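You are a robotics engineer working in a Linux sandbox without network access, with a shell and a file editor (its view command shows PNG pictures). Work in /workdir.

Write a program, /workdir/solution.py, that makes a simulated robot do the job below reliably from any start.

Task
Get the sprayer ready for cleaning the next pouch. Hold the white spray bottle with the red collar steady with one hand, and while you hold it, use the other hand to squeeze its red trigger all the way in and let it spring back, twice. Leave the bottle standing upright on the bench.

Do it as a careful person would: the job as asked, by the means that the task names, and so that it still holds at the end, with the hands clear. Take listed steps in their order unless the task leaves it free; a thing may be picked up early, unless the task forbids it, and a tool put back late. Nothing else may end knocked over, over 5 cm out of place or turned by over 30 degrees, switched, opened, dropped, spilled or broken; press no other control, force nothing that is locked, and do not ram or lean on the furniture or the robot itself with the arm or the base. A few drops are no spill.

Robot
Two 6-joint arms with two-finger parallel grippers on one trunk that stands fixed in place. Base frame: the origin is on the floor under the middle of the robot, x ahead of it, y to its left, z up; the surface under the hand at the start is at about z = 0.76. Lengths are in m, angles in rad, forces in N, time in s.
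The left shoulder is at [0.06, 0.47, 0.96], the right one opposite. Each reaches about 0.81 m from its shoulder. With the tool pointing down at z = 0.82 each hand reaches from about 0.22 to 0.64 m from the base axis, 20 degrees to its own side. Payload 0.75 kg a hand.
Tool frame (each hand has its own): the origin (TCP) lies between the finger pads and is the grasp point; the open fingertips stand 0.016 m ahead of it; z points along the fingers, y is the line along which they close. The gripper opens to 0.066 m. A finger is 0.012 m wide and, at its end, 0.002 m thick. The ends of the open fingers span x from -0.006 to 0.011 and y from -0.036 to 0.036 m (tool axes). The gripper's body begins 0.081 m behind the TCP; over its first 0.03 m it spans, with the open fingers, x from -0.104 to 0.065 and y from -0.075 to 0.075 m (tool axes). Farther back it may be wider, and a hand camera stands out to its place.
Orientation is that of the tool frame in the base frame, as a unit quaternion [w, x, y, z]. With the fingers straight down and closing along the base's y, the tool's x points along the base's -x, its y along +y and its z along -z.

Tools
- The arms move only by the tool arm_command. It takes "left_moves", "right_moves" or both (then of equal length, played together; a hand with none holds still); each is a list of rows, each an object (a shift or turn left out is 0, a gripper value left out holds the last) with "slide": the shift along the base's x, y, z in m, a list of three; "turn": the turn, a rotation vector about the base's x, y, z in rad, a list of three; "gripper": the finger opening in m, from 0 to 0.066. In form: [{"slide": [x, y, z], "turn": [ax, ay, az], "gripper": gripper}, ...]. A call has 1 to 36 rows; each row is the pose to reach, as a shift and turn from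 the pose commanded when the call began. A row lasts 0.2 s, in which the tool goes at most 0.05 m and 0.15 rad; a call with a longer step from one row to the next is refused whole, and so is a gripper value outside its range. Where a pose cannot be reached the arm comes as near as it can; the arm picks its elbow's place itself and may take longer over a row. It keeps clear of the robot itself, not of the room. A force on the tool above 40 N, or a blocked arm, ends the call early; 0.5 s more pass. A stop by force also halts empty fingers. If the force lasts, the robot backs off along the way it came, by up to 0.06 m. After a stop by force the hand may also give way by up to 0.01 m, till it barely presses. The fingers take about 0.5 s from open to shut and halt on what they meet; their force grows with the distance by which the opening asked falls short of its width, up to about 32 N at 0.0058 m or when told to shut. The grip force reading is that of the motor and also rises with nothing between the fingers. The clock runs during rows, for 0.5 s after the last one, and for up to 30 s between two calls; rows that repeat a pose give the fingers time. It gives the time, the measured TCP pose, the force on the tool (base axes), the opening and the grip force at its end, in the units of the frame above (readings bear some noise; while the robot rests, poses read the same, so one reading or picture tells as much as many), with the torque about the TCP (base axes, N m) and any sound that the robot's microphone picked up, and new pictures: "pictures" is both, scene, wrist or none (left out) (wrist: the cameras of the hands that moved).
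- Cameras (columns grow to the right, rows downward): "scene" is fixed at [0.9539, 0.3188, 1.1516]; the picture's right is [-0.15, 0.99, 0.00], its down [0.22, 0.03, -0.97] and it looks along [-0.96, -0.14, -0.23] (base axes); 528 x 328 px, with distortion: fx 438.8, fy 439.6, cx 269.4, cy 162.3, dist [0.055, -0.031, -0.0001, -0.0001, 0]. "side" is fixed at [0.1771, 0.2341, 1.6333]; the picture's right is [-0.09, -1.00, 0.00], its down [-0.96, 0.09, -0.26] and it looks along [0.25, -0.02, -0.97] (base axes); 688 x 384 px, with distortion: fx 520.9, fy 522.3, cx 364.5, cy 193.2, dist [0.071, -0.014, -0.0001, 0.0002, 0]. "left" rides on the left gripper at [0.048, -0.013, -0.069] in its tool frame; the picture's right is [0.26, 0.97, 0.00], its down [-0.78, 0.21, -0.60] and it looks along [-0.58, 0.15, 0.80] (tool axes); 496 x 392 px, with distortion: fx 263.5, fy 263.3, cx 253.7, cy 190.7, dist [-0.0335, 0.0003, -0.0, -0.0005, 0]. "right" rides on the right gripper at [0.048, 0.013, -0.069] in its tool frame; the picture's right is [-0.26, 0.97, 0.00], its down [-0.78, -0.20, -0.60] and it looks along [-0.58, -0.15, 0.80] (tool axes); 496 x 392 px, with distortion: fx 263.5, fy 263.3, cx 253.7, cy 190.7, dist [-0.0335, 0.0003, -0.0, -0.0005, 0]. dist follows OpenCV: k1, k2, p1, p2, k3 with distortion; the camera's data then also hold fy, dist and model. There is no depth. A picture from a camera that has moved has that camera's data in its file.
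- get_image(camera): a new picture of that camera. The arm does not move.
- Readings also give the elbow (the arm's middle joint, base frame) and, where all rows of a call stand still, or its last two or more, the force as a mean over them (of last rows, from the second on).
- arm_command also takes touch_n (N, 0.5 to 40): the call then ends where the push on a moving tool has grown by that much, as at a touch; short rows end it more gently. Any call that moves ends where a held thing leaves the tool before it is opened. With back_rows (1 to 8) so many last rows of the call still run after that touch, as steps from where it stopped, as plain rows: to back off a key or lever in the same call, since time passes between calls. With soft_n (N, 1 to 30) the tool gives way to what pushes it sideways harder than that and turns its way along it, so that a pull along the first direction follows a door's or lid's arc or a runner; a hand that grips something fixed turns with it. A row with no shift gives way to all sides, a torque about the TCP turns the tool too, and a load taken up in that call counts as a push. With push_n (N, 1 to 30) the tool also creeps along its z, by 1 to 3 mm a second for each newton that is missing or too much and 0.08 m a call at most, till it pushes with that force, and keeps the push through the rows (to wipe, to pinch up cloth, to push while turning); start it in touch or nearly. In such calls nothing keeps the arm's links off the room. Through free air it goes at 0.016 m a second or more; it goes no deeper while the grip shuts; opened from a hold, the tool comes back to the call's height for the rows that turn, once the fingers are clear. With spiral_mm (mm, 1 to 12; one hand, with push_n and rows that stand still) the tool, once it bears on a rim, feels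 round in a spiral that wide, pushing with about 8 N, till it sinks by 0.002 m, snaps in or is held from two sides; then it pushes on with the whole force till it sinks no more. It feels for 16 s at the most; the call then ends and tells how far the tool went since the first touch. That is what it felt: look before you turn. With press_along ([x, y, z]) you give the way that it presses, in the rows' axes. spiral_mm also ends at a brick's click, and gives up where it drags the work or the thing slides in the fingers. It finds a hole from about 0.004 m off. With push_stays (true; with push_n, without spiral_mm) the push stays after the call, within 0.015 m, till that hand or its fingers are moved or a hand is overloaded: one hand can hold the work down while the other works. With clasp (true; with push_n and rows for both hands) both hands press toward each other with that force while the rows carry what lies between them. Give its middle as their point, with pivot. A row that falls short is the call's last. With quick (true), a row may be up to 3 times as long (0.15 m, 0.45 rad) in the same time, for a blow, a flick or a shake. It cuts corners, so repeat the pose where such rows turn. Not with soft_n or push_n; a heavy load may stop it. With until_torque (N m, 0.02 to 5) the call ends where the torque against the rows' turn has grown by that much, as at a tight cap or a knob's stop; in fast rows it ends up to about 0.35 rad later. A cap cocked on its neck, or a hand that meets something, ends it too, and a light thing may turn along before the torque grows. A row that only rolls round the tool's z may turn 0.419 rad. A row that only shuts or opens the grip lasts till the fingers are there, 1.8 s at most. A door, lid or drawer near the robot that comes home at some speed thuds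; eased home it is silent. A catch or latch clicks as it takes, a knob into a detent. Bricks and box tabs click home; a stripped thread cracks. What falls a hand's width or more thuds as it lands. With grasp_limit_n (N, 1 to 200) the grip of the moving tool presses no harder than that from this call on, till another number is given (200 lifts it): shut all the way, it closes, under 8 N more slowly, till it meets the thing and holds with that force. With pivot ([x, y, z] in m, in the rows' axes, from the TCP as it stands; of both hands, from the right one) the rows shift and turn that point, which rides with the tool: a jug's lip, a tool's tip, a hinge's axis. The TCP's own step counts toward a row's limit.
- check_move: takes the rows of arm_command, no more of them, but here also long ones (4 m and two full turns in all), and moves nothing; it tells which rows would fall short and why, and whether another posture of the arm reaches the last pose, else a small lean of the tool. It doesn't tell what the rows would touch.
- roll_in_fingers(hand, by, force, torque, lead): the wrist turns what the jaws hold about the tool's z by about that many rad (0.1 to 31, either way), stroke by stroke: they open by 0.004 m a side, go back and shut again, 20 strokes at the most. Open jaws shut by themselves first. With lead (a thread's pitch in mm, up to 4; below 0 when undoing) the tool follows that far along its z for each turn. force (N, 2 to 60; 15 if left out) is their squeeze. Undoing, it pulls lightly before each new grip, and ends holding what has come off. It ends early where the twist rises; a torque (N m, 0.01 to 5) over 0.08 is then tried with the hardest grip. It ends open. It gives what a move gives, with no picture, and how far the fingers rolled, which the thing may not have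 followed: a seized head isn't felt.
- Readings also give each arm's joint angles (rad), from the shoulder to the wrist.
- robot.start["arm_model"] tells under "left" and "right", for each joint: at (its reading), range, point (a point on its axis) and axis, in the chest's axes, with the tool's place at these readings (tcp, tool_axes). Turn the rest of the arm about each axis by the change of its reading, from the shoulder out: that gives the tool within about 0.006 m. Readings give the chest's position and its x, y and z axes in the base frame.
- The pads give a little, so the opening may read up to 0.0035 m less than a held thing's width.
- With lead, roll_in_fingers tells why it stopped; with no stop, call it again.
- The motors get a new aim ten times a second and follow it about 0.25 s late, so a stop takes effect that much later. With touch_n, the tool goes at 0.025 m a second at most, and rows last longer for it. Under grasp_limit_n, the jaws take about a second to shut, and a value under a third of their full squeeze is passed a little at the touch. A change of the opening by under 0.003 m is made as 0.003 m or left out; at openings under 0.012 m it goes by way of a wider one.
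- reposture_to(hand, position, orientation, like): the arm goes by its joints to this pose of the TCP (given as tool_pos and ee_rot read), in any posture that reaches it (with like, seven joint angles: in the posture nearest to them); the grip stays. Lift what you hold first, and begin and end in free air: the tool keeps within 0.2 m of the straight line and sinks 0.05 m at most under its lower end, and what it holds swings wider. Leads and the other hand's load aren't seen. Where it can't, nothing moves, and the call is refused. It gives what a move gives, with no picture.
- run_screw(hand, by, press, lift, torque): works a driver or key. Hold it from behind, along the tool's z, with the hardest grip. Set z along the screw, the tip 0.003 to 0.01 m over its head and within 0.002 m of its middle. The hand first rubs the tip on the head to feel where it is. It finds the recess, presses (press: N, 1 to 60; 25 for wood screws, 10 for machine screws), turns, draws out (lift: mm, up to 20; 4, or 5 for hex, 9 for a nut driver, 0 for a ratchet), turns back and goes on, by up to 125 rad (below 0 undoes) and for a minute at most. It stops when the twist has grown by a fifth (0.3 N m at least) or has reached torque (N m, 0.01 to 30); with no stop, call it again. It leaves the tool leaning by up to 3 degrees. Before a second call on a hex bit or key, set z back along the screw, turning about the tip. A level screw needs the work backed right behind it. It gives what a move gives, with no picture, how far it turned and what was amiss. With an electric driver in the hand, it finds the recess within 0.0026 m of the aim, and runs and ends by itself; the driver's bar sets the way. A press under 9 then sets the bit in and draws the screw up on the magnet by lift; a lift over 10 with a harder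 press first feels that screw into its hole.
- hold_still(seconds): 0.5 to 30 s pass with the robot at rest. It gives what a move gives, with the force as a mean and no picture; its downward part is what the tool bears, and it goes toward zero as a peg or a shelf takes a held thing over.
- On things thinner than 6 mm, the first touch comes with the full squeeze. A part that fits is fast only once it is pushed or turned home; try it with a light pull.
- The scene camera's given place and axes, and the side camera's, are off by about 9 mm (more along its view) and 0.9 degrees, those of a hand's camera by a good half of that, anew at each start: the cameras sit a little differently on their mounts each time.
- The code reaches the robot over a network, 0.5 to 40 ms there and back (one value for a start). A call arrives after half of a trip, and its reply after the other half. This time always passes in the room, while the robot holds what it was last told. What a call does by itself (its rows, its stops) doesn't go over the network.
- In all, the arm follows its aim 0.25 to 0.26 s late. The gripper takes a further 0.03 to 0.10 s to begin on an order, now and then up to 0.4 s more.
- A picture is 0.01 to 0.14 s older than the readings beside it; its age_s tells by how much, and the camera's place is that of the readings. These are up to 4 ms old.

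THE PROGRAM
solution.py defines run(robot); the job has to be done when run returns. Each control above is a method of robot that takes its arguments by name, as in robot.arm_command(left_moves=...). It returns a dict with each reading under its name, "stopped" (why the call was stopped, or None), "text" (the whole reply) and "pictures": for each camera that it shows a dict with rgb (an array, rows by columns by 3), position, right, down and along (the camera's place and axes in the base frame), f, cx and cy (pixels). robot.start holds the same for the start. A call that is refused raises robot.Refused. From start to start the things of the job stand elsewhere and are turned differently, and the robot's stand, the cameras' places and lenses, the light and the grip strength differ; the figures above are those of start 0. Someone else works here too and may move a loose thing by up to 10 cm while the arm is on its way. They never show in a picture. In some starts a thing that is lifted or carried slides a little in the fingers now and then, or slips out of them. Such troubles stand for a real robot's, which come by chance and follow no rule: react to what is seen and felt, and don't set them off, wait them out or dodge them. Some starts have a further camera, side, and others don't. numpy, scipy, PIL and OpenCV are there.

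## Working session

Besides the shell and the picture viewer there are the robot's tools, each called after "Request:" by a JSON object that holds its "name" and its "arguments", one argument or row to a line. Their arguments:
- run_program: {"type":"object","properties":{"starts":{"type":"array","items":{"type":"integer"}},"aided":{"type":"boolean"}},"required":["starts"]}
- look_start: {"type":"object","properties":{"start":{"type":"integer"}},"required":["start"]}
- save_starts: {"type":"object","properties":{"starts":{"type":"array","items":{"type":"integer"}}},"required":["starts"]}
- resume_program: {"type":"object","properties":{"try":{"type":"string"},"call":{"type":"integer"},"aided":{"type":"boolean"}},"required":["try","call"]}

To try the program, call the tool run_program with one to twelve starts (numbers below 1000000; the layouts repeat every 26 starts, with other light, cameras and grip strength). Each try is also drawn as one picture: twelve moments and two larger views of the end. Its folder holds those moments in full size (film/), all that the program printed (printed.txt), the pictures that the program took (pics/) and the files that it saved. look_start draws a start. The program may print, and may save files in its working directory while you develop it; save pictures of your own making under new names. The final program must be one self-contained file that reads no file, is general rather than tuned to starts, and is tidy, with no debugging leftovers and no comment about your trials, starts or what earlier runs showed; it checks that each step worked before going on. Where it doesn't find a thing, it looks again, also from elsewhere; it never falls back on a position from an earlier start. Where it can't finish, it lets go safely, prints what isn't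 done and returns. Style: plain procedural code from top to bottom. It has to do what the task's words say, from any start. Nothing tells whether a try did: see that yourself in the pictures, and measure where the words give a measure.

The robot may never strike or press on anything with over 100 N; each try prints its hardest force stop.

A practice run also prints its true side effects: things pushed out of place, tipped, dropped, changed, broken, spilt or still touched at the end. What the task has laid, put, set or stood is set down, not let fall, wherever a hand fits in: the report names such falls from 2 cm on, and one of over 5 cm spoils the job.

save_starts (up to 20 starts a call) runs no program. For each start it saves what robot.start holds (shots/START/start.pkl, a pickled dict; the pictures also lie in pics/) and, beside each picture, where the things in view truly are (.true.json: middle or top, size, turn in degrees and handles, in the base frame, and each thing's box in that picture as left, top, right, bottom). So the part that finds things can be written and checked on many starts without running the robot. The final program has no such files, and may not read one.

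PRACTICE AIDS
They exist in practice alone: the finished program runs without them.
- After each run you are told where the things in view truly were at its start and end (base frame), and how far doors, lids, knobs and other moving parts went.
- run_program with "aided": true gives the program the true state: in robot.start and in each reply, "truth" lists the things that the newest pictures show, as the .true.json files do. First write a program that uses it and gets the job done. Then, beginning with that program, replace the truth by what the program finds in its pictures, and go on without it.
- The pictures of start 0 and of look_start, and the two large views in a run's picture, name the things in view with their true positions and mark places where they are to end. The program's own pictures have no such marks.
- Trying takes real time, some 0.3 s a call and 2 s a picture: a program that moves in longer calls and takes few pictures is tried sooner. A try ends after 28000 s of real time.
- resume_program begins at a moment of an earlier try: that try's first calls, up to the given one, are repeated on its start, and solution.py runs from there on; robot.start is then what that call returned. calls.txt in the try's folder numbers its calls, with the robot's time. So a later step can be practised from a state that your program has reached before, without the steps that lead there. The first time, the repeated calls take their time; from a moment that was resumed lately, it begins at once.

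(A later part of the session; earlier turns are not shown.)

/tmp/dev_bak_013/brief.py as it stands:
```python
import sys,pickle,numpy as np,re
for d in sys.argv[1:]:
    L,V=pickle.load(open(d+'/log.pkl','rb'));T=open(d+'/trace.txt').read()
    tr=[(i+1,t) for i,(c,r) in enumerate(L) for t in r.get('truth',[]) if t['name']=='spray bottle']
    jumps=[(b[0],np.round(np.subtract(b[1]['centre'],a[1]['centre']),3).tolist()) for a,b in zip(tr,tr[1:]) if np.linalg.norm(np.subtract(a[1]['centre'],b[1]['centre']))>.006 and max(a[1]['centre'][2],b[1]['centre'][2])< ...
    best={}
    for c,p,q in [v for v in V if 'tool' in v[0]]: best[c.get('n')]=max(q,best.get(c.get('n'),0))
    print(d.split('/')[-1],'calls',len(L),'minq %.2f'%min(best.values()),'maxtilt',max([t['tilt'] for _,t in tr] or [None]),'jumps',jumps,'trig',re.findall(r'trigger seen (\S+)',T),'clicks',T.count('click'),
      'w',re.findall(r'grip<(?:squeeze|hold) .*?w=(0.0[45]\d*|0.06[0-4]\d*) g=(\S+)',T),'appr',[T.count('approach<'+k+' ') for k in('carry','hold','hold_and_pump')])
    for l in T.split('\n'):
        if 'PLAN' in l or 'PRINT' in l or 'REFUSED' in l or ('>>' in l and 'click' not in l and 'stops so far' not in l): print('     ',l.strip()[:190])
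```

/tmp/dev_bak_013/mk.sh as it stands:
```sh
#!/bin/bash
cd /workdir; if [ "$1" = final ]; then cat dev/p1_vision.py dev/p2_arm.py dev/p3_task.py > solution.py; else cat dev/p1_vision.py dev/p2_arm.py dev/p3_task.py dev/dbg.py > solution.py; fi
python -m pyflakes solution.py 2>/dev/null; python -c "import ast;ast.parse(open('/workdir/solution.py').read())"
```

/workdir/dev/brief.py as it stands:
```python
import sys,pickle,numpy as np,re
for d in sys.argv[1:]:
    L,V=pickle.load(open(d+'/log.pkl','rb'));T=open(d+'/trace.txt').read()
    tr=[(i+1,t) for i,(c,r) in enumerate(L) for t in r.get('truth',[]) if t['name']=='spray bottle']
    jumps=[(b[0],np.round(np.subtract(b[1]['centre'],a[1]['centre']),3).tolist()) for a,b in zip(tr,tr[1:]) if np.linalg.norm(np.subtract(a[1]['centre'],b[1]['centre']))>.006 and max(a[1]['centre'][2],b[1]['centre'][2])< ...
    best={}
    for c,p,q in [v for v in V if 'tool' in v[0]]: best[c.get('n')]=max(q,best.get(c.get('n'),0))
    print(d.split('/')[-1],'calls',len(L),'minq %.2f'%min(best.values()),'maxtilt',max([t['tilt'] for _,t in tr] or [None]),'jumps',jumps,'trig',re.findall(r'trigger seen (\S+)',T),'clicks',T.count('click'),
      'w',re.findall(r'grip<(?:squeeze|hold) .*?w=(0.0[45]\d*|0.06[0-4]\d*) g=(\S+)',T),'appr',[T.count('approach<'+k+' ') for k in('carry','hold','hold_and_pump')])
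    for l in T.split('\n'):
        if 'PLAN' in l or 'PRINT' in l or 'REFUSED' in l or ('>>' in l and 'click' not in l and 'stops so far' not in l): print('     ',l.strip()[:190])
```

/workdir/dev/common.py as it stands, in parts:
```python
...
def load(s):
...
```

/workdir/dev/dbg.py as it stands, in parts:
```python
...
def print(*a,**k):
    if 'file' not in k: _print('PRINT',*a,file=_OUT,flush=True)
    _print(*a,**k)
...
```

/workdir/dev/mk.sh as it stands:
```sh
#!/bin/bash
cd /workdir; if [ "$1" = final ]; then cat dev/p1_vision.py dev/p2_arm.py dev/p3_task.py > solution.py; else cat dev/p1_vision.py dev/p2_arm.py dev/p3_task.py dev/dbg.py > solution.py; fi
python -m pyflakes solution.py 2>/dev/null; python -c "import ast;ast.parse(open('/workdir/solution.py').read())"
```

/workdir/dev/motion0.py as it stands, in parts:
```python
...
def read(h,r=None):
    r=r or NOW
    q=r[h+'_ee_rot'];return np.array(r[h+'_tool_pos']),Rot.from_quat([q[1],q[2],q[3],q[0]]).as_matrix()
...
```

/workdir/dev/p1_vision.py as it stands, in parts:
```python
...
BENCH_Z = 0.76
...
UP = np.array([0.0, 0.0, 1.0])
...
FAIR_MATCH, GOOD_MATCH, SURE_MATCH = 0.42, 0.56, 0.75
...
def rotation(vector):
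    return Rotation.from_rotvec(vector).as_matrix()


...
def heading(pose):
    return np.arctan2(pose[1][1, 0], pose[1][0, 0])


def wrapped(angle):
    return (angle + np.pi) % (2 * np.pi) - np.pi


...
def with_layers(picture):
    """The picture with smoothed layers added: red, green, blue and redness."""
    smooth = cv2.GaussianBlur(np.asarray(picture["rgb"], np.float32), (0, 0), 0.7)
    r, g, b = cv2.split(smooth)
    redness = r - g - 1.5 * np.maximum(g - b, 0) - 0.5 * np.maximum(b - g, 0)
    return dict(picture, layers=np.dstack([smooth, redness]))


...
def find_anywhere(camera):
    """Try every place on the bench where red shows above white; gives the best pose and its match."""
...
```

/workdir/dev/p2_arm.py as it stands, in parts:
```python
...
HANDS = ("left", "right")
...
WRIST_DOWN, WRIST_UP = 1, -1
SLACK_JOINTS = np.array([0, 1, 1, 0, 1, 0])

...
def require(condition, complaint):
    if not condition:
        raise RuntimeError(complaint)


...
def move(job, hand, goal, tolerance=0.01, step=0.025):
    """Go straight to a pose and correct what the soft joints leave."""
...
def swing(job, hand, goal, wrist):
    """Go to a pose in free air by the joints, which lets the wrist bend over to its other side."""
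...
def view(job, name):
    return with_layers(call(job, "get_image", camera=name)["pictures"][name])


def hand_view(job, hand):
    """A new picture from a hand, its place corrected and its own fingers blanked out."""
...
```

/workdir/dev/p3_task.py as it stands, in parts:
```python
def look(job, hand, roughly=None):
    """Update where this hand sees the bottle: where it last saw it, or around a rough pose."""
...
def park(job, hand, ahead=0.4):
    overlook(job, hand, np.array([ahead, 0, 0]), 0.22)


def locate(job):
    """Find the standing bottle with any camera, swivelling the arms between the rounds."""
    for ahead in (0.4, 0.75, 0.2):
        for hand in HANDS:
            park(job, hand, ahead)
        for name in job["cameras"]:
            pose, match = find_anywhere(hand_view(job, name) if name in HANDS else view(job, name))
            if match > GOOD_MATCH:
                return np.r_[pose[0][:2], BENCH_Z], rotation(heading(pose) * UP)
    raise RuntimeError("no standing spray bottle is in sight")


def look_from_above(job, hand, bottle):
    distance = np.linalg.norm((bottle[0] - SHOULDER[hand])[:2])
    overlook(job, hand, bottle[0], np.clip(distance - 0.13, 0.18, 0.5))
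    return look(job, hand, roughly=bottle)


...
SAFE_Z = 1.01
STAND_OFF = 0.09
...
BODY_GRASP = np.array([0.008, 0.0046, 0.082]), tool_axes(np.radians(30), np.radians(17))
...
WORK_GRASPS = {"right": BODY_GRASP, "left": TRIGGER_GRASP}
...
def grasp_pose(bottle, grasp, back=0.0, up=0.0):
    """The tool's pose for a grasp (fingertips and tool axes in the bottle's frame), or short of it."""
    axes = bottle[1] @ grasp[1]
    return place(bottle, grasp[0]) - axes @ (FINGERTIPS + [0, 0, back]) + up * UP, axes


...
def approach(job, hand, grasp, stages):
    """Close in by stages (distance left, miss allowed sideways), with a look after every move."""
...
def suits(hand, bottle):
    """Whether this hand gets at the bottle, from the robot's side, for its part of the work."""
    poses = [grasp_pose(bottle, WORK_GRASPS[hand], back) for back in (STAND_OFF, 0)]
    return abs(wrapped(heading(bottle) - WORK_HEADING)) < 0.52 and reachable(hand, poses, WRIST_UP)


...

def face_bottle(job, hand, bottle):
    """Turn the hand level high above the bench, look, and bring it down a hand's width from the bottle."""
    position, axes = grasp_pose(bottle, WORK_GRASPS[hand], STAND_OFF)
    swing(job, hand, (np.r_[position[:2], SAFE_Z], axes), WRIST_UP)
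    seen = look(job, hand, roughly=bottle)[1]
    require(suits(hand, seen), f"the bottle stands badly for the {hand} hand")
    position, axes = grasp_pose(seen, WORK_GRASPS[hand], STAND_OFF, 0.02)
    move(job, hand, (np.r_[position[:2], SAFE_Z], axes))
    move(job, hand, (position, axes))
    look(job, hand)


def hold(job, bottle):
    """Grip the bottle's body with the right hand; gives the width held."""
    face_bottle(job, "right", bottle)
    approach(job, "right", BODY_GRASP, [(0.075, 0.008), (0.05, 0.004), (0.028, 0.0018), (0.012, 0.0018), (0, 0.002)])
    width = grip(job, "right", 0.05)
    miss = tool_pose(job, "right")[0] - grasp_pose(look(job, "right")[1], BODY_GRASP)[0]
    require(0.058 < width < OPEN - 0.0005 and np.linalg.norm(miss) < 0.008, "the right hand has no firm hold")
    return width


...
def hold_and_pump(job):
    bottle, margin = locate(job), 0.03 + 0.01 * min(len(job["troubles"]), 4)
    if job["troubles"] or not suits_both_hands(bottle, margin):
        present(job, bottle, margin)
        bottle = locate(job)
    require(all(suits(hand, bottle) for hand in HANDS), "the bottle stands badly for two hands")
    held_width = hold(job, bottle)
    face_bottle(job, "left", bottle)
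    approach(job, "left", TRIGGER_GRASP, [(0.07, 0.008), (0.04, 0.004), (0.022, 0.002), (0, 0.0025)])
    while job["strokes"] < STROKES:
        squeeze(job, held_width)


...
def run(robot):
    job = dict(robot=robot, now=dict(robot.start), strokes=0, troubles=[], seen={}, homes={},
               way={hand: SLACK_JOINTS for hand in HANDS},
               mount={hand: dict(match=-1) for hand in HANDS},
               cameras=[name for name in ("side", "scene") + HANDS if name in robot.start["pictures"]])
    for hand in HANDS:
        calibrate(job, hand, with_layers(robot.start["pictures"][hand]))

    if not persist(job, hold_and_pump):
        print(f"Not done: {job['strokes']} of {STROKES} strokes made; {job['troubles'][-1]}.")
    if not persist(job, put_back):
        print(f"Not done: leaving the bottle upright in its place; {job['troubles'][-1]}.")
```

View /tmp/a.png

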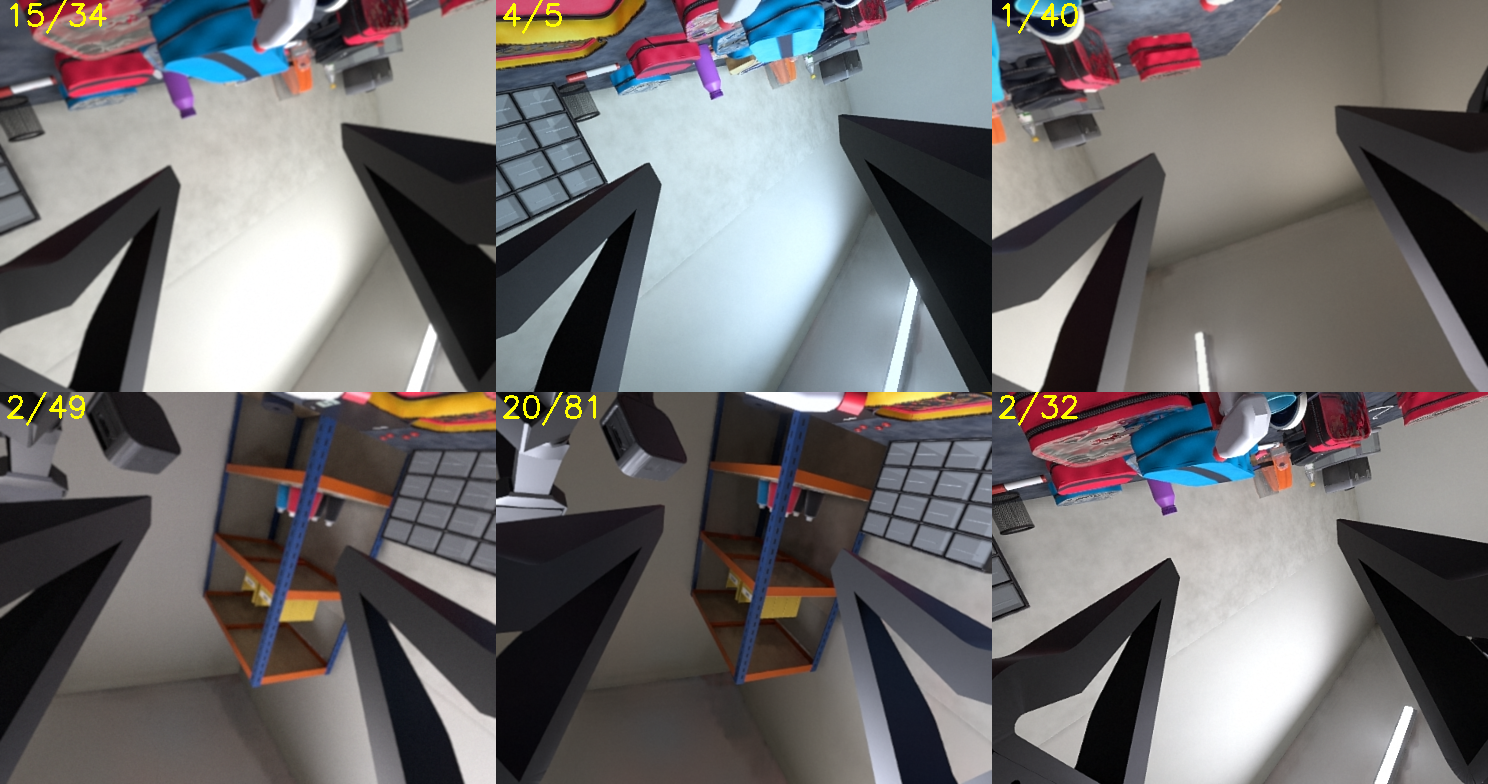

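```bash
cd /workdir; python dev/brief.py runs/013_start* | grep -v '^  ' | cut -c1-150; grep -B14 -A2 'TROUBLE 33' runs/013_start20/trace.txt | cut -c1-190;  python - <<'E'
p=open('dev/p3_task.py').read()
i,j=p.index('def locate(job)'),p.index('def look_from_above')
p=p[:i]+'''def spot(job, cameras):
    """The standing bottle's rough pose from the first of these cameras that shows it, or None."""
    for name in cameras:
        pose, match = find_anywhere(hand_view(job, name) if name in HANDS else view(job, name))
        if match > GOOD_MATCH:
            return np.r_[pose[0][:2], BENCH_Z], rotation(heading(pose) * UP)
    return None


def locate(job):
    """Find the standing bottle with any camera, swivelling the arms between the rounds."""
    for ahead in (0.4, 0.75, 0.2):
        for hand in HANDS:
            park(job, hand, ahead)
        bottle = spot(job, job["fixed cameras"] + HANDS)
        if bottle:
            return bottle
    raise RuntimeError("no standing spray bottle is in sight")


'''+p[j:]
i,j=p.index('def face_bottle'),p.index('    approach(job, "right", BODY_GRASP')
p=p[:i]+'''def face_bottle(job, hand, bottle):
    """Turn the hand level, see where the bottle is by now, and come down a hand's width from it."""
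    position, axes = grasp_pose(bottle, WORK_GRASPS[hand], STAND_OFF)
    swing(job, hand, (np.r_[position[:2], SAFE_Z], axes), WRIST_UP)
    bottle = spot(job, job["fixed cameras"]) or bottle
    require(all(suits(either, bottle) for either in HANDS), "the bottle has moved")
    position, axes = grasp_pose(bottle, WORK_GRASPS[hand], STAND_OFF, 0.02)
    move(job, hand, (np.r_[position[:2], SAFE_Z], axes))
    move(job, hand, (position, axes))
    require(suits(hand, look(job, hand, roughly=bottle)[1]), f"the bottle stands badly for the {hand} hand")
    return bottle


def hold(job):
    """Grip the bottle's body with the right hand; gives the width held."""
'''+p[j:]
p=p.replace('''    held_width = hold(job, bottle)
''','''    bottle = face_bottle(job, "right", bottle)
    held_width = hold(job)
''')
p=p.replace('''    job = dict(robot=robot, now=dict(robot.start), strokes=0, troubles=[], seen={}, homes={},
               way={hand: SLACK_JOINTS for hand in HANDS},
               mount={hand: dict(match=-1) for hand in HANDS},
               cameras=[name for name in ("side", "scene") + HANDS if name in robot.start["pictures"]])
''','''    job = {
        "robot": robot,
        "now": dict(robot.start),                           # the latest readings
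        "fixed cameras": tuple(name for name in ("side", "scene") if name in robot.start["pictures"]),
        "mount": {hand: {"match": -1} for hand in HANDS},   # how each hand's camera sits
        "way": {hand: SAGGED for hand in HANDS},            # the way each joint last went
        "seen": {},                                         # where each hand last saw the bottle
        "homes": {},                                        # where each hand first picked it up
        "strokes": 0,
        "troubles": [],
    }
''')
open('dev/p3_task.py','w').write(p)
p=open('dev/p2_arm.py').read()
p=p.replace('SLACK_JOINTS = np.array([0, 1, 1, 0, 1, 0])','SAGGED = np.array([0, 1, 1, 0, 1, 0])  # the way the joints go as the arm settles under its own weight').replace('SLACK_JOINTS','SAGGED')
open('dev/p2_arm.py','w').write(p)
E
dev/mk.sh
```

```text
013_start1 calls 125 minq 0.31 maxtilt 1 jumps [] trig [] clicks 0 w [] appr [8, 0, 0]
013_start15 calls 156 minq 0.39 maxtilt 2 jumps [] trig [] clicks 0 w [] appr [12, 0, 0]
013_start2 calls 304 minq 0.15 maxtilt 1 jumps [] trig [] clicks 0 w [('0.0626', '32.9'), ('0.0626', '32.5'), ('0.0626', '33.0'), ('0.0626', '33.3'), 
013_start20 calls 281 minq 0.28 maxtilt 1 jumps [] trig [] clicks 0 w [('0.0626', '33.2'), ('0.0626', '33.1'), ('0.0626', '32.9'), ('0.0626', '32.9'),
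013_start23 calls 194 minq 0.31 maxtilt 2 jumps [] trig [] clicks 0 w [] appr [18, 0, 0]
013_start26 calls 158 minq 0.30 maxtilt 1 jumps [] trig [] clicks 0 w [] appr [13, 0, 0]
013_start4 calls 107 minq 0.36 maxtilt 1 jumps [] trig [] clicks 0 w [] appr [6, 0, 0]
013_start43 calls 180 minq 0.29 maxtilt 1 jumps [] trig [] clicks 0 w [] appr [15, 0, 0]
013_start48 calls 134 minq 0.31 maxtilt 1 jumps [] trig [] clicks 0 w [] appr [9, 0, 0]
013_start9 calls 128 minq 0.32 maxtilt 1 jumps [] trig [] clicks 0 w [] appr [12, 0, 0]
28 grip<withdraw  t=33.3 left [0.3535, 0.1968, 0.935] F[-0.8, 0.3, 4.2] w=0.0658 g=0.1  | bottle [0.349, 0.193, 0.823] 22.0 0
29 withdraw<carry  t=35.5 left [0.3542, 0.1965, 0.9784] F[1.4, -0.8, -8.7] w=0.0658 g=0.0  | bottle [0.349, 0.193, 0.823] 22.0 0
30 withdraw<carry  t=37.0 left [0.3172, 0.2316, 1.0098] F[10.8, -11.4, 0.6] w=0.0658 g=0.0  | bottle [0.349, 0.193, 0.823] 22.0 0
31 park<withdraw  t=38.6 left [0.1901, 0.2911, 1.0462] F[6.3, -6.4, 6.9] w=0.0658 g=0.1  | bottle [0.349, 0.193, 0.823] 22.0 0
   32 fit side q=0.46 collar [0.3466, 0.1894, 0.8883] yaw 21.5 tilt 0.7
   32 fit side q=0.22 collar [0.3433, 0.5402, 0.8968] yaw -126.1 tilt 0.0
   32 fit side q=0.28 collar [0.4425, 0.229, 0.8878] yaw -123.4 tilt 0.1
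   32 fit side q=0.21 collar [0.6068, 0.2365, 0.8716] yaw -140.9 tilt 0.5
   32 fit side q=0.25 collar [0.5303, 0.0691, 0.9288] yaw 165.5 tilt 0.1
   33 fit scene q=0.63 collar [0.3386, 0.1905, 0.8655] yaw 22.0 tilt 0.4
   33 fit scene q=0.64 collar [0.3347, 0.1909, 0.8677] yaw -1.5 tilt 0.4
   33 fit scene q=0.34 collar [0.6646, 0.2784, 0.879] yaw 8.5 tilt 0.2
   33 fit scene q=0.35 collar [0.345, 0.0981, 0.8703] yaw -19.6 tilt 0.3
   33 fit scene q=0.64 collar [0.3341, 0.191, 0.8679] yaw -1.5 tilt 0.3
PRINT TROUBLE 33 hold_and_pump the bottle stands badly for two hands
   34 fit side q=0.45 collar [0.3459, 0.1895, 0.8901] yaw 22.2 tilt 0.7
   34 fit side q=0.19 collar [0.3341, 0.5335, 0.9109] yaw -124.5 tilt 0.1
```

```bash
cd /workdir; python - <<'E'
import pickle,cv2,numpy as np
L,V=pickle.load(open(f'/workdir/runs/013_start20/log.pkl','rb'))
ims=[]
for n in (32,33):
    im=np.array(list(L[n-1][1]['pictures'].values())[0]['rgb'])[...,::-1].copy();ims.append(cv2.resize(im,(int(im.shape[1]*560/im.shape[0]),560)))
cv2.imwrite('/tmp/a.png',np.hstack(ims))
import glob
from collections import defaultdict
R=defaultdict(list)
for d in sorted(glob.glob('runs/01[0-3]_start*')):
    L,V=pickle.load(open(d+'/log.pkl','rb'));best={}
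    for c,p,q in V:
        if c.get('hand') in('side','scene') and q>best.get(c['n'],(0,0,0))[2]: best[c['n']]=c,p,q
    s=''
    for n,(c,p,q) in best.items():
        t=[t for t in L[n-1][1].get('truth',[]) if t['name']=='spray bottle']
        if q<.7: s+=f" [{n} {c['hand']} {q:.2f} {(np.degrees(np.arctan2(p[1][1,0],p[1][0,0]))-t[0]['yaw']+180)%360-180 if t else 999:.0f}]"
    if s: print(d,s)
E
```

```text
runs/010_start20  [25 side 0.26 143] [68 side 0.26 142]
runs/012_start23  [35 side 0.59 -0] [42 side 0.65 -0] [46 side 0.57 -0] [53 side 0.62 -0] [74 side 0.58 -1] [99 side 0.60 -0] [141 side 0.60 -0] [172 side 0.69 1]
runs/013_start20  [32 side 0.46 -1] [33 scene 0.64 -24] [34 side 0.45 0] [35 scene 0.65 -24] [62 side 0.67 -1] [87 side 0.65 -1] [91 side 0.64 -1] [116 side 0.61 0]
runs/013_start23  [56 side 0.36 137] [61 side 0.34 137]
```

View /tmp/a.png

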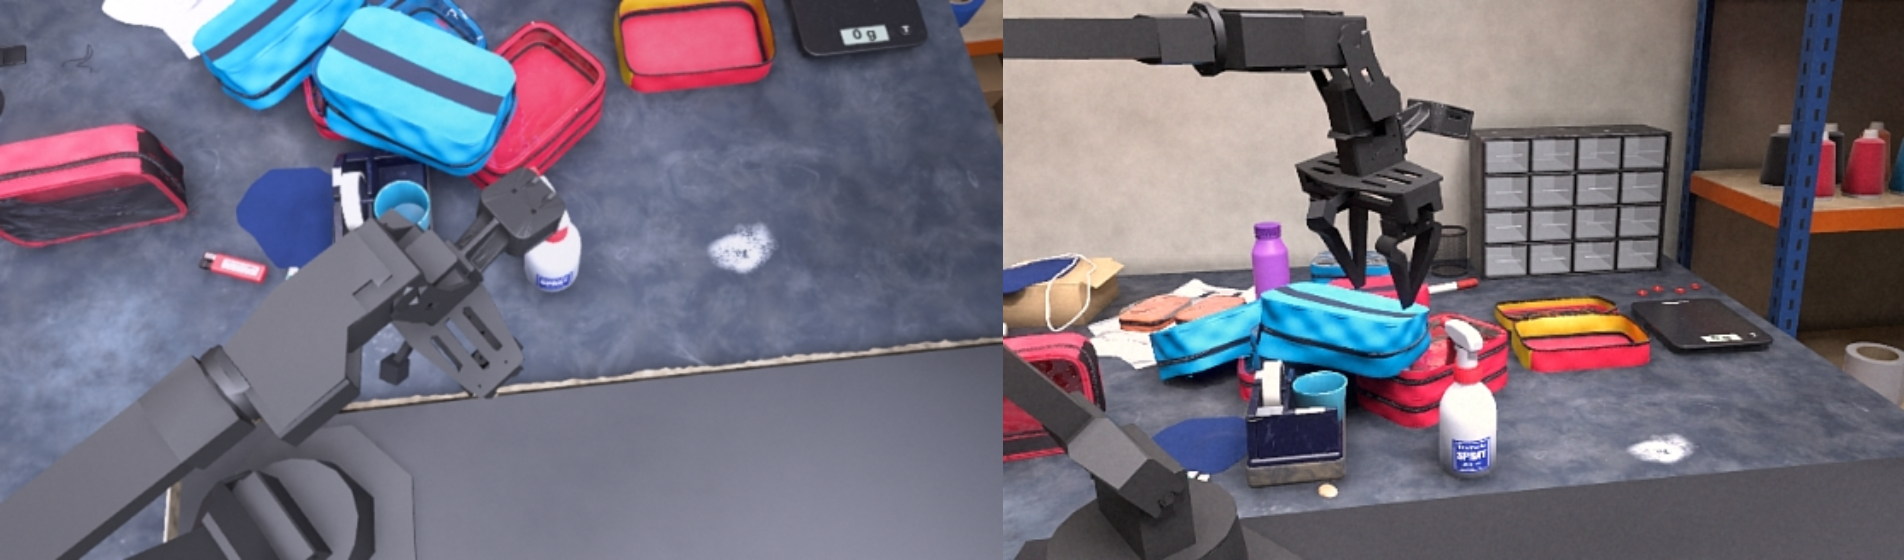

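```bash
cd /workdir; ls shots | wc -l; cat dev/common.py; cat > dev/t14.py <<'E'
import numpy as np,pickle,glob,cv2,time,json
from multiprocessing import Pool
exec(open('dev/p1_vision.py').read()+open('dev/p2_arm.py').read()+open('dev/p3_task.py').read())
def one(s):
    S=pickle.load(open(f'shots/{s}/start.pkl','rb'));t=None
    for f in glob.glob(f'shots/{s}/pics/*.true.json'):
        for k in json.load(open(f))['things']:
            if k['name']=='spray bottle': t=k
    line=f'{s}'
    for n in('side','scene'):
        if n not in S['pictures']: line+=' NO '+n;continue
        p,q=find_anywhere(with_layers(S['pictures'][n]))
        line+=f" | {n} {q:.2f}"+(f" {np.round((p[0]-np.r_[t['centre'][:2],.76])*1000)} {np.degrees(wrapped(heading(p)-np.radians(t['yaw']))):.0f}" if q>.5 else '')
    return line
with Pool(4) as P: print('\n'.join(P.map(one,sorted(int(d.split('/')[1]) for d in glob.glob('shots/*')))))
E
nproc; OPENBLAS_NUM_THREADS=1 python dev/t14.py
```

```text
40
import pickle, json, glob, numpy as np, cv2
def load(s):
    d=pickle.load(open(f'/workdir/shots/{s}/start.pkl','rb'))
    th={}
    allt=[]
    for f in glob.glob(f'/workdir/shots/{s}/pics/*.true.json'):
        for t in json.load(open(f))['things']:
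            key=(t['name'],tuple(t.get('centre',t.get('top',[]))))
            if key not in [k for k,_ in allt]: allt.append((key,t))
            th[t['name']]=t
    return d,th,[t for _,t in allt]
def sheet(ims, cols, path, labels=None):
    h=max(i.shape[0] for i in ims); w=max(i.shape[1] for i in ims)
    rows=(len(ims)+cols-1)//cols
    out=np.zeros((rows*h,cols*w,3),np.uint8)
    for k,i in enumerate(ims):
        i=np.ascontiguousarray(i).copy()
        if labels is not None: cv2.putText(i,str(labels[k]),(4,16),0,0.55,(0,255,0),2)
        out[k//cols*h:k//cols*h+i.shape[0],k%cols*w:k%cols*w+i.shape[1]]=i
    cv2.imwrite(path,out[...,::-1])
def project(cam,P):
    P=np.atleast_2d(np.asarray(P,float))-np.asarray(cam['position'])
    x=P@np.asarray(cam['right']);y=P@np.asarray(cam['down']);z=P@np.asarray(cam['along'])
    x=x/z;y=y/z
    k1,k2,p1,p2,k3=cam.get('dist',[0]*5)
    r2=x*x+y*y;g=1+k1*r2+k2*r2*r2+k3*r2**3
    xd=x*g+2*p1*x*y+p2*(r2+2*x*x);yd=y*g+p1*(r2+2*y*y)+2*p2*x*y
    return np.stack([cam['f']*xd+cam['cx'],cam.get('fy',cam['f'])*yd+cam['cy']],1)
2
0 | side 0.96 [-1.  1.  3.] -0 | scene 0.92 [-5. 17.  7.] -0
1 | side 0.85 [7. 1. 2.] 0 | scene 0.80 [-7.  5. 17.] -0
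2 | side 0.97 [ -1. -10.   9.] 0 | scene 0.90 [-7.  4. 12.] 0
3 | side 0.89 [-1. 11. -2.] 1 | scene 0.81 [19. 15.  9.] 0
4 | side 0.93 [-4. -6. -5.] -0 | scene 0.86 [-7. -5. 11.] -2
5 | side 0.94 [ 4. -6. -5.] -1 | scene 0.88 [ -2.  -2. -16.] -1
6 | side 0.96 [  2.   1. -12.] -0 | scene 0.94 [20.  6.  1.] 1
7 | side 0.94 [ 1. -5.  2.] -1 | scene 0.90 [-1. 22. -5.] -0
8 | side 0.95 [ 0. -6. -4.] -0 | scene 0.76 [-37.   8.  16.] -0
9 | side 0.97 [-9.  1. -6.] 1 | scene 0.91 [ 9. -3.  1.] 1
10 | side 0.85 [ 9. 11. -4.] 1 | scene 0.94 [-11. -11.  -1.] 1
11 | side 0.86 [6. 2. 9.] 0 | scene 0.86 [ -9. -14.  -3.] 1
12 | side 0.88 [ 8. -8. -9.] -1 | scene 0.77 [-0. 13. 12.] -1
13 | side 0.90 [3. 1. 9.] -0 | scene 0.76 [21.  3.  4.] -1
14 | side 0.80 [-3. -3. 11.] -0 | scene 0.85 [-8.  6. -3.] -1
15 | side 0.89 [ -4. -10.   3.] -0 | scene 0.93 [-21.  -2.   7.] -1
16 | side 0.84 [ 6. -7. -5.] -1 | scene 0.86 [ -4.   5. -16.] 0
17 | side 0.94 [ 3. -1. 12.] 0 | scene 0.68 [ 6. -8. -3.] 3
18 | side 0.90 [-15.   7.  -1.] 0 | scene 0.87 [-10. -25.  -8.] -2
19 | side 0.94 [2. 3. 5.] -0 | scene 0.93 [-11. -11. -13.] -1
20 | side 0.94 [-2. -4.  5.] -1 | scene 0.66 [ -6.  -3. -18.] -0
21 | side 0.95 [ -1. -12.   5.] -1 | scene 0.81 [ -1.  -8. -14.] -0
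22 | side 0.86 [-2.  3. -5.] 0 | scene 0.67 [-2. -1. 10.] 2
23 | side 0.96 [-6.  4. 10.] 1 | scene 0.91 [ -3. -24.  -5.] 1
24 | side 0.89 [-3.  2. -5.] -0 | scene 0.81 [-3.  8. 10.] -1
25 | side 0.97 [ 9.  5. -1.] -0 | scene 0.69 [ 9. -1. -4.] 5
26 | side 0.95 [5. 3. 8.] -1 | scene 0.91 [-14.  -4.  -2.] -1
27 | side 0.67 [-10.  -4.   9.] -0 | scene 0.96 [-6. -2. -9.] -1
28 | side 0.90 [ 9.  1. 10.] -0 | scene 0.82 [1. 3. 3.] -2
29 | side 0.84 [ 2. -1. -9.] 0 | scene 0.75 [ 6. -5.  1.] 2
30 | side 0.82 [  9. -11.   6.] 1 | scene 0.94 [-8. -9. 12.] -0
31 | side 0.97 [ 9. 11. -4.] 0 | scene 0.89 [13. 14.  8.] 0
32 | side 0.90 [ 6. 15.  7.] 1 | scene 0.84 [13. 15. -3.] -2
33 | side 0.93 [3. 1. 2.] -0 | scene 0.90 [-5. 10. -4.] 0
34 | side 0.95 [7. 3. 0.] 0 | scene 0.80 [21.  7.  3.] 1
35 | side 0.98 [4. 1. 6.] 1 | scene 0.94 [-28.  -7.  -5.] 2
36 | side 0.74 [-3.  2.  6.] 1 | scene 0.94 [ 2. 12. -8.] -1
37 | side 0.91 [0. 1. 3.] 0 | scene 0.92 [-7. -7.  4.] -0
38 | side 0.91 [-1. -6.  2.] -0 | scene 0.86 [ 16. -13. -13.] -0
39 | side 0.95 [12.  7. -3.] -0 | scene 0.90 [-2. 12. 15.] 2
```

```bash
cd /workdir; python - <<'E'
p=open('dev/p3_task.py').read()
i,j=p.index('def spot(job'),p.index('def locate(job)')
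p=p[:i]+'''def spot(job, cameras):
    """The standing bottle's rough pose, or None; takes more cameras until one is sure of it."""
    bottle, best = None, GOOD_MATCH
    for name in cameras:
        pose, match = find_anywhere(hand_view(job, name) if name in HANDS else view(job, name))
        if match > best:
            bottle, best = (np.r_[pose[0][:2], BENCH_Z], rotation(heading(pose) * UP)), match
        if best > SURE_MATCH:
            break
    return bottle


'''+p[j:]
p=p.replace('''    bottle = spot(job, job["fixed cameras"]) or bottle
    require(all(suits(either, bottle) for either in HANDS), "the bottle has moved")
''','''    bottle = (spot(job, job["fixed cameras"]) or bottle)[0], bottle[1]
    require(all(suits(either, bottle) for either in HANDS), "the bottle has moved")
''')
open('dev/p3_task.py','w').write(p)
E
dev/mk.sh
```

```text
(no output)
```

Request:
{"name": "run_program", "arguments": {
  "starts": [15,23,20,1],
  "aided": true
}}

```text
start 15: the program ran to its end; ended at 136 s after 111 calls; force stops 0; side effects: none; picture: runs/014_start15/film.png
truly, at the start (base frame, m): spray bottle middle [0.347, 0.232, 0.823], turned 161.0 degrees; spray trigger middle [0.312, 0.244, 0.895], turned to -0.0 degrees (shut 0.0, open 20.0); spray head middle [0.333, 0.237, 0.912], turned 161.0 degrees; tape roll on its spool middle [0.424, 0.419, 0.842], turned 94.0 degrees; teal plastic cup middle [0.408, 0.362, 0.831], turned -90.0 degrees; tape dispenser middle [0.43, 0.392, 0.805], turned -90.0 degrees; wooden toggle middle [0.321, 0.357, 0.762], turned -152.0 degrees; deep teal pouch middle [0.548, 0.332, 0.87]; tailor's chalk middle [0.357, 0.5, 0.763], turned -10.0 degrees; small toothbrush for seams middle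 [0.389, 0.51, 0.764], turned -16.0 degrees; navy wiping rag middle [0.455, 0.513, 0.763], its own corners [[0.384, 0.532, 0.763], [0.389, 0.476, 0.761], [0.501, 0.45, 0.761], [0.507, 0.567, 0.761]], 100% lying open; gas lighter middle [0.39, 0.585, 0.766], turned -111.0 degrees; kitchen scale tare button middle [0.634, -0.325, 0.779], slid to -0.0 (shut 0.0, open 0.002); slim red pouch middle [0.557, 0.208, 0.818]; lighter key middle [0.397, 0.621, 0.766], slid to -0.0 (shut 0.0, open 0.005); shallow teal pouch middle [0.627, 0.359, 0.82]
truly, at the end (base frame, m): spray bottle middle [0.342, 0.234, 0.823], turned 161.0 degrees; spray trigger middle [0.307, 0.246, 0.895], turned to -0.0 degrees (shut 0.0, open 20.0); spray head middle [0.328, 0.239, 0.912], turned 161.0 degrees; teal plastic cup middle [0.408, 0.362, 0.831], turned -90.0 degrees; wooden toggle middle [0.321, 0.357, 0.762], turned -152.0 degrees; tape roll on its spool middle [0.424, 0.419, 0.842], turned 94.0 degrees; tape dispenser middle [0.43, 0.392, 0.805], turned -90.0 degrees; snippet of thread middle [0.339, 0.47, 0.76]; snippet of thread middle [0.326, 0.511, 0.76]; tailor's chalk middle [0.357, 0.5, 0.763], turned -10.0 degrees; deep teal pouch middle [0.548, 0.332, 0.87]; small toothbrush for seams middle [0.389, 0.51, 0.764], turned -16.0 degrees; slim red pouch middle [0.557, 0.208, 0.818]; navy wiping rag middle [0.455, 0.513, 0.763], its own corners [[0.384, 0.532, 0.763], [0.389, 0.476, 0.761], [0.501, 0.45, 0.761], [0.507, 0.567, 0.761]], 100% lying open; gas lighter middle [0.39, 0.585, 0.766], turned -111.0 degrees
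truly, parts that move: spray trigger turns from 0 (shut) to 20 (open) degrees: -0 at the start, -0 to 20 on the way, -0 at the end; kitchen scale tare button slides from 0 (shut) to 2 (open) mm: -0 at the start, -0 to -0 on the way, -0 at the end; lighter key slides from 0 (shut) to 5 (open) mm: -0 at the start, -0 to -0 on the way, -0 at the end
TROUBLE 102 put_back the bottle has slipped

start 23: the program ran to its end; ended at 145 s after 120 calls; force stops 0; side effects: none; picture: runs/014_start23/film.png
truly, at the start (base frame, m): spray bottle middle [0.293, 0.211, 0.823], turned -134.0 degrees; spray trigger middle [0.267, 0.184, 0.895], turned to -0.0 degrees (shut 0.0, open 20.0); spray head middle [0.283, 0.2, 0.912], turned -134.0 degrees; tape roll on its spool middle [0.474, 0.419, 0.842], turned 94.0 degrees; teal plastic cup middle [0.458, 0.362, 0.831], turned -90.0 degrees; wooden toggle middle [0.371, 0.357, 0.762], turned -152.0 degrees; tape dispenser middle [0.48, 0.392, 0.805], turned -90.0 degrees; tailor's chalk middle [0.407, 0.5, 0.763], turned -10.0 degrees; small toothbrush for seams middle [0.439, 0.51, 0.764], turned -16.0 degrees; deep teal pouch middle [0.598, 0.332, 0.87]; gas lighter middle [0.44, 0.585, 0.766], turned -111.0 degrees; navy wiping rag middle [0.505, 0.513, 0.763], its own corners [[0.434, 0.532, 0.763], [0.439, 0.476, 0.761], [0.551, 0.45, 0.761], [0.557, 0.567, 0.761]], 100% lying open; slim red pouch middle [0.607, 0.207, 0.818]; lighter key middle [0.448, 0.621, 0.766], slid to -0.0 (shut 0.0, open 0.005); slim red pouch middle [0.607, 0.207, 0.779]
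truly, at the end (base frame, m): spray bottle middle [0.296, 0.208, 0.823], turned -134.0 degrees; spray trigger middle [0.27, 0.181, 0.895], turned to -0.0 degrees (shut 0.0, open 20.0); spray head middle [0.285, 0.197, 0.912], turned -134.0 degrees; wooden toggle middle [0.371, 0.357, 0.762], turned -152.0 degrees; teal plastic cup middle [0.458, 0.362, 0.831], turned -90.0 degrees; tape roll on its spool middle [0.474, 0.419, 0.842], turned 94.0 degrees; snippet of thread middle [0.389, 0.47, 0.76]; tape dispenser middle [0.48, 0.392, 0.805], turned -90.0 degrees; tailor's chalk middle [0.407, 0.5, 0.763], turned -10.0 degrees; small toothbrush for seams middle [0.439, 0.51, 0.764], turned -16.0 degrees; deep teal pouch middle [0.598, 0.332, 0.87]
truly, parts that move: spray trigger turns from 0 (shut) to 20 (open) degrees: -0 at the start, -0 to 20 on the way, -0 at the end; lighter key slides from 0 (shut) to 5 (open) mm: -0 at the start, -0 to -0 on the way, -0 at the end

start 20: the program ran to its end; ended at 141 s after 117 calls; force stops 0; side effects: none; picture: runs/014_start20/film.png
truly, at the start (base frame, m): spray bottle middle [0.287, 0.213, 0.823], turned 67.0 degrees; spray trigger middle [0.302, 0.247, 0.895], turned to -0.0 degrees (shut 0.0, open 20.0); spray head middle [0.293, 0.227, 0.912], turned 67.0 degrees; tape roll on its spool middle [0.424, 0.419, 0.842], turned 94.0 degrees; teal plastic cup middle [0.408, 0.362, 0.831], turned -90.0 degrees; tape dispenser middle [0.43, 0.392, 0.805], turned -90.0 degrees; slim red pouch middle [0.557, 0.208, 0.818]; wooden toggle middle [0.321, 0.357, 0.762], turned -152.0 degrees; deep teal pouch middle [0.548, 0.332, 0.87]; tailor's chalk middle [0.357, 0.5, 0.763], turned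 -10.0 degrees; slim red pouch middle [0.557, 0.207, 0.779]; small toothbrush for seams middle [0.389, 0.51, 0.764], turned -16.0 degrees; gas lighter middle [0.39, 0.585, 0.766], turned -111.0 degrees; navy wiping rag middle [0.455, 0.513, 0.763], its own corners [[0.384, 0.532, 0.763], [0.389, 0.476, 0.761], [0.501, 0.45, 0.761], [0.507, 0.567, 0.761]], 100% lying open
truly, at the end (base frame, m): spray bottle middle [0.291, 0.21, 0.823], turned 67.0 degrees; spray trigger middle [0.306, 0.244, 0.895], turned to -0.0 degrees (shut 0.0, open 20.0); spray head middle [0.297, 0.224, 0.912], turned 67.0 degrees; teal plastic cup middle [0.408, 0.362, 0.831], turned -90.0 degrees; wooden toggle middle [0.321, 0.357, 0.762], turned -152.0 degrees; tape roll on its spool middle [0.424, 0.419, 0.842], turned 94.0 degrees; tape dispenser middle [0.43, 0.392, 0.805], turned -90.0 degrees; snippet of thread middle [0.339, 0.47, 0.76]; tailor's chalk middle [0.357, 0.5, 0.763], turned -10.0 degrees; deep teal pouch middle [0.548, 0.332, 0.87]; small toothbrush for seams middle [0.389, 0.51, 0.764], turned -16.0 degrees; slim red pouch middle [0.557, 0.208, 0.818]; navy wiping rag middle [0.455, 0.513, 0.763], its own corners [[0.384, 0.532, 0.763], [0.389, 0.476, 0.761], [0.501, 0.45, 0.761], [0.507, 0.567, 0.761]], 100% lying open; gas lighter middle [0.39, 0.585, 0.766], turned -111.0 degrees
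truly, parts that move: spray trigger turns from 0 (shut) to 20 (open) degrees: -0 at the start, -0 to 20 on the way, -0 at the end

start 1: the program ran to its end; ended at 145 s after 115 calls; force stops 0; side effects: none; picture: runs/014_start1/film.png
truly, at the start (base frame, m): spray bottle middle [0.4, -0.1, 0.823], turned -145.0 degrees; spray trigger middle [0.369, -0.121, 0.895], turned to -0.0 degrees (shut 0.0, open 20.0); spray head middle [0.387, -0.108, 0.912], turned -145.0 degrees; wooden toggle middle [0.585, -0.01, 0.762], turned 163.0 degrees; teal plastic cup middle [0.651, -0.067, 0.831], turned -135.0 degrees
truly, at the end (base frame, m): spray bottle middle [0.394, -0.093, 0.823], turned -145.0 degrees; spray trigger middle [0.363, -0.114, 0.895], turned to -0.0 degrees (shut 0.0, open 20.0); spray head middle [0.381, -0.102, 0.912], turned -145.0 degrees
truly, parts that move: spray trigger turns from 0 (shut) to 20 (open) degrees: -0 at the start, -0 to 20 on the way, -0 at the end
```

```bash
cd /workdir; python dev/brief.py runs/014_start*; for s in 15 20; do grep -A12 -E 'face_bottle' runs/014_start$s/trace.txt | grep -E 'face_bottle|fit (side|scene)' | cut -c1-170; done
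```

```text
014_start1 calls 115 minq 0.58 maxtilt 2 jumps [] trig ['18', '0', '18', '0'] clicks 2 w [('0.0627', '33.2'), ('0.0483', '33.3'), ('0.0479', '33.3')] appr [6, 5, 4]
      PLAN right ([-0.0, 0.0, -1.0], [0.0, 0.0, 0.0], 179)
      PLAN right ([-0.0, 0.0, -1.0], [-0.006, 0.002, 0.0], -180)
014_start15 calls 111 minq 0.59 maxtilt 1 jumps [] trig ['20', '0', '20', '0'] clicks 2 w [('0.0627', '32.6'), ('0.0486', '33.4'), ('0.0486', '33.1')] appr [6, 5, 4]
      PLAN left ([-0.0, 0.0, -1.0], [0.0, -0.04, 0.0], -135)
      PLAN left ([-0.0, 0.0, -1.0], [-0.005, 0.045, -0.0], 135)
      PRINT TROUBLE 102 put_back the bottle has slipped
014_start20 calls 117 minq 0.57 maxtilt 1 jumps [] trig ['20', '0', '20', '0'] clicks 2 w [('0.0626', '33.4'), ('0.0479', '32.8'), ('0.0479', '32.6')] appr [6, 5, 4]
      PLAN left ([0.0, 0.0, -1.0], [0.06, -0.02, 0.0], -44)
      PLAN left ([0.0, 0.0, -1.0], [-0.059, 0.018, 0.0], 46)
014_start23 calls 120 minq 0.59 maxtilt 2 jumps [] trig ['20', '0', '20', '0'] clicks 2 w [('0.063', '22.9'), ('0.0486', '23.5'), ('0.0483', '22.8')] appr [6, 5, 4]
      PLAN left ([0.0, 0.0, -1.0], [0.06, -0.02, 0.0], 161)
      PLAN left ([0.0, 0.0, -1.0], [-0.058, 0.015, 0.0], -160)
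33 face_bottle<hold_and_pump  t=41.0 right [0.2913, 0.1016, 1.0001] F[-3.6, -17.3, 1.6] w=0.066 g=0.0  | bottle [0.347, 0.19, 0.823] 25.0 0
   34 fit side q=0.79 collar [0.3435, 0.1807, 0.8836] yaw 25.8 tilt 0.6
35 face_bottle<hold_and_pump  t=42.5 right [0.2923, 0.1046, 1.0097] F[0.8, -0.9, -8.0] w=0.066 g=0.2  | bottle [0.347, 0.19, 0.823] 25.0 0
36 face_bottle<hold_and_pump  t=44.5 right [0.2905, 0.1049, 0.8983] F[0.2, 4.1, 5.6] w=0.066 g=0.0  | bottle [0.347, 0.19, 0.823] 25.0 0
50 face_bottle<hold_and_pump  t=59.3 left [0.3137, 0.2692, 1.01] F[2.2, -3.9, 5.6] w=0.0659 g=0.1  | bottle [0.347, 0.192, 0.823] 26.0 0
   51 fit side q=0.64 collar [0.3512, 0.1891, 0.8623] yaw 27.4 tilt 0.3
   51 fit side q=0.25 collar [0.4071, 0.2258, 0.7784] yaw -136.1 tilt 0.2
   51 fit side q=0.30 collar [0.7356, 0.2756, 0.8865] yaw 49.0 tilt 0.0
   51 fit side q=0.20 collar [0.7578, 0.1628, 0.9024] yaw -20.8 tilt 0.0
   51 fit side q=0.18 collar [0.5438, 0.0129, 0.8835] yaw -3.1 tilt 0.0
   52 fit scene q=0.71 collar [0.3264, 0.1883, 0.8885] yaw 24.1 tilt 0.4
   52 fit scene q=0.38 collar [0.3319, 0.1512, 0.8653] yaw 39.2 tilt 0.3
   52 fit scene q=0.32 collar [0.7381, 0.0401, 0.9221] yaw -116.4 tilt 0.1
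   52 fit scene q=0.18 collar [0.5494, 0.1943, 0.8926] yaw -159.4 tilt 0.1
   52 fit scene q=0.22 collar [0.5608, 0.0702, 0.8661] yaw -163.8 tilt 0.1
53 face_bottle<hold_and_pump  t=62.6 left [0.2966, 0.2775, 1.0098] F[13.2, -5.8, -3.3] w=0.0659 g=0.0  | bottle [0.347, 0.192, 0.823] 26.0 0
54 face_bottle<hold_and_pump  t=64.1 left [0.2979, 0.2789, 0.9391] F[2.2, -0.1, 8.9] w=0.0659 g=0.0  | bottle [0.347, 0.192, 0.823] 26.0 0
36 face_bottle<hold_and_pump  t=47.0 right [0.2948, 0.1168, 0.9995] F[-3.0, -13.4, 1.6] w=0.0661 g=0.1  | bottle [0.35, 0.193, 0.823] 22.0 0
   37 fit side q=0.46 collar [0.3476, 0.1896, 0.8885] yaw 21.8 tilt 0.6
   37 fit side q=0.21 collar [0.3436, 0.5403, 0.8959] yaw -126.5 tilt 0.1
   37 fit side q=0.27 collar [0.4396, 0.2298, 0.8922] yaw -120.5 tilt 0.5
   37 fit side q=0.21 collar [0.6094, 0.2362, 0.8684] yaw -140.7 tilt 0.5
   37 fit side q=0.26 collar [0.5282, 0.0699, 0.9321] yaw 165.4 tilt 0.1
   38 fit scene q=0.61 collar [0.3441, 0.1902, 0.8637] yaw 21.5 tilt 0.3
   38 fit scene q=0.64 collar [0.3414, 0.1904, 0.8652] yaw -2.1 tilt 0.2
   38 fit scene q=0.37 collar [0.6657, 0.2803, 0.8785] yaw 5.5 tilt 0.4
   38 fit scene q=0.34 collar [0.3469, 0.0975, 0.8697] yaw -4.8 tilt 0.3
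   38 fit scene q=0.34 collar [0.4646, 0.1654, 0.8429] yaw 105.4 tilt 0.1
39 face_bottle<hold_and_pump  t=50.6 right [0.2907, 0.1143, 1.0108] F[6.6, 16.3, -3.3] w=0.0661 g=0.1  | bottle [0.35, 0.193, 0.823] 22.0 0
40 face_bottle<hold_and_pump  t=52.5 right [0.2906, 0.1152, 0.8949] F[1.9, 2.2, 5.7] w=0.0661 g=0.1  | bottle [0.35, 0.193, 0.823] 22.0 0
54 face_bottle<hold_and_pump  t=67.1 left [0.3114, 0.2798, 1.0106] F[-0.9, -3.2, 5.8] w=0.0658 g=0.0  | bottle [0.35, 0.194, 0.823] 22.0 0
   55 fit side q=0.78 collar [0.3489, 0.1901, 0.8846] yaw 21.7 tilt 0.7
56 face_bottle<hold_and_pump  t=68.5 left [0.3173, 0.2796, 1.0096] F[-11.0, -1.5, 2.0] w=0.0658 g=0.0  | bottle [0.35, 0.194, 0.823] 22.0 0
57 face_bottle<hold_and_pump  t=70.0 left [0.3196, 0.279, 0.94] F[2.1, 1.0, 7.7] w=0.0658 g=0.1  | bottle [0.35, 0.194, 0.823] 22.0 0
```

```bash
cd /workdir; cat > dev/qs.py <<'E'
import sys,re,numpy as np
from collections import defaultdict
R=defaultdict(list)
for d in sys.argv[1:]:
    stage='';best={}
    for l in open(d+'/trace.txt'):
        m=re.match(r'(\d+) (\S+) ',l)
        if m: stage=m[2]
        m=re.match(r'\s+(\d+) fit (left|right) q=(\S+)',l)
        if m: k=(stage,m[2],int(m[1]));best[k]=max(best.get(k,0),float(m[3]))
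    for (s,h,n),q in best.items(): R[s,h].append((q,d.split('/')[-1]+':'+str(n)))
for k,v in sorted(R.items()): print(k,len(v),'median',np.median([q for q,_ in v]),sorted(v)[:4])
E
python dev/qs.py runs/01[0124]_start*
```

```text
('approach<carry', 'left') 163 median 0.88 [(0.65, '010_start22:11'), (0.71, '012_start13:85'), (0.72, '011_start9:79'), (0.73, '011_start9:81')]
('approach<carry', 'right') 10 median 0.86 [(0.58, '010_start1:78'), (0.6, '010_start1:80'), (0.76, '010_start1:9'), (0.84, '014_start1:89')]
('approach<hold', 'right') 151 median 0.78 [(0.55, '011_start22:48'), (0.58, '010_start22:61'), (0.58, '012_start14:43'), (0.58, '012_start19:16')]
('approach<hold_and_pump', 'left') 119 median 0.83 [(0.64, '012_start13:62'), (0.67, '010_start2:51'), (0.73, '011_start10:54'), (0.73, '012_start16:58')]
('carry<present', 'left') 140 median 0.87 [(0.66, '010_start22:14'), (0.68, '011_start5:18'), (0.7, '010_start22:7'), (0.73, '010_start22:24')]
('carry<present', 'right') 12 median 0.9 [(0.63, '010_start1:7'), (0.85, '010_start1:16'), (0.86, '014_start1:7'), (0.88, '014_start1:18')]
('carry<put_back', 'left') 125 median 0.88 [(0.72, '011_start5:87'), (0.76, '011_start5:85'), (0.76, '011_start9:84'), (0.77, '011_start9:86')]
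('carry<put_back', 'right') 12 median 0.875 [(0.61, '010_start1:76'), (0.84, '014_start1:98'), (0.85, '014_start1:92'), (0.86, '010_start1:89')]
('face_bottle<hold', 'right') 33 median 0.83 [(0.75, '012_start15:100'), (0.77, '011_start9:31'), (0.78, '010_start22:51'), (0.79, '011_start5:33')]
('face_bottle<hold_and_pump', 'left') 29 median 0.87 [(0.76, '012_start24:50'), (0.79, '011_start5:48'), (0.81, '010_start12:21'), (0.81, '012_start13:54')]
('face_bottle<hold_and_pump', 'right') 4 median 0.85 [(0.81, '014_start15:37'), (0.85, '014_start20:41'), (0.85, '014_start23:43'), (0.88, '014_start1:37')]
('grip<hold', 'right') 29 median 0.68 [(0.54, '011_start22:50'), (0.55, '010_start22:63'), (0.56, '012_start14:45'), (0.56, '012_start19:18')]
('grip<squeeze', 'left') 116 median 0.6799999999999999 [(0.57, '010_start1:61'), (0.57, '011_start7:66'), (0.57, '012_start23:127'), (0.57, '012_start23:131')]
('look_from_above<present', 'left') 35 median 0.92 [(0.75, '010_start22:22'), (0.75, '010_start22:5'), (0.76, '011_start22:5'), (0.77, '010_start22:46')]
('look_from_above<present', 'right') 2 median 0.85 [(0.84, '010_start1:5'), (0.86, '014_start1:5')]
('look_from_above<put_back', 'left') 56 median 0.91 [(0.74, '010_start20:71'), (0.74, '011_start22:111'), (0.76, '010_start22:106'), (0.76, '010_start22:114')]
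('look_from_above<put_back', 'right') 4 median 0.78 [(0.73, '010_start1:100'), (0.78, '010_start1:73'), (0.78, '014_start1:80'), (0.79, '014_start1:113')]
('park<locate', 'left') 2 median 0.9 [(0.9, '010_start20:4'), (0.9, '014_start20:4')]
('park<withdraw', 'left') 2 median 0.735 [(0.72, '014_start20:34'), (0.75, '014_start20:84')]
('park<withdraw', 'right') 2 median 0.605 [(0.57, '014_start20:35'), (0.64, '014_start20:85')]
```

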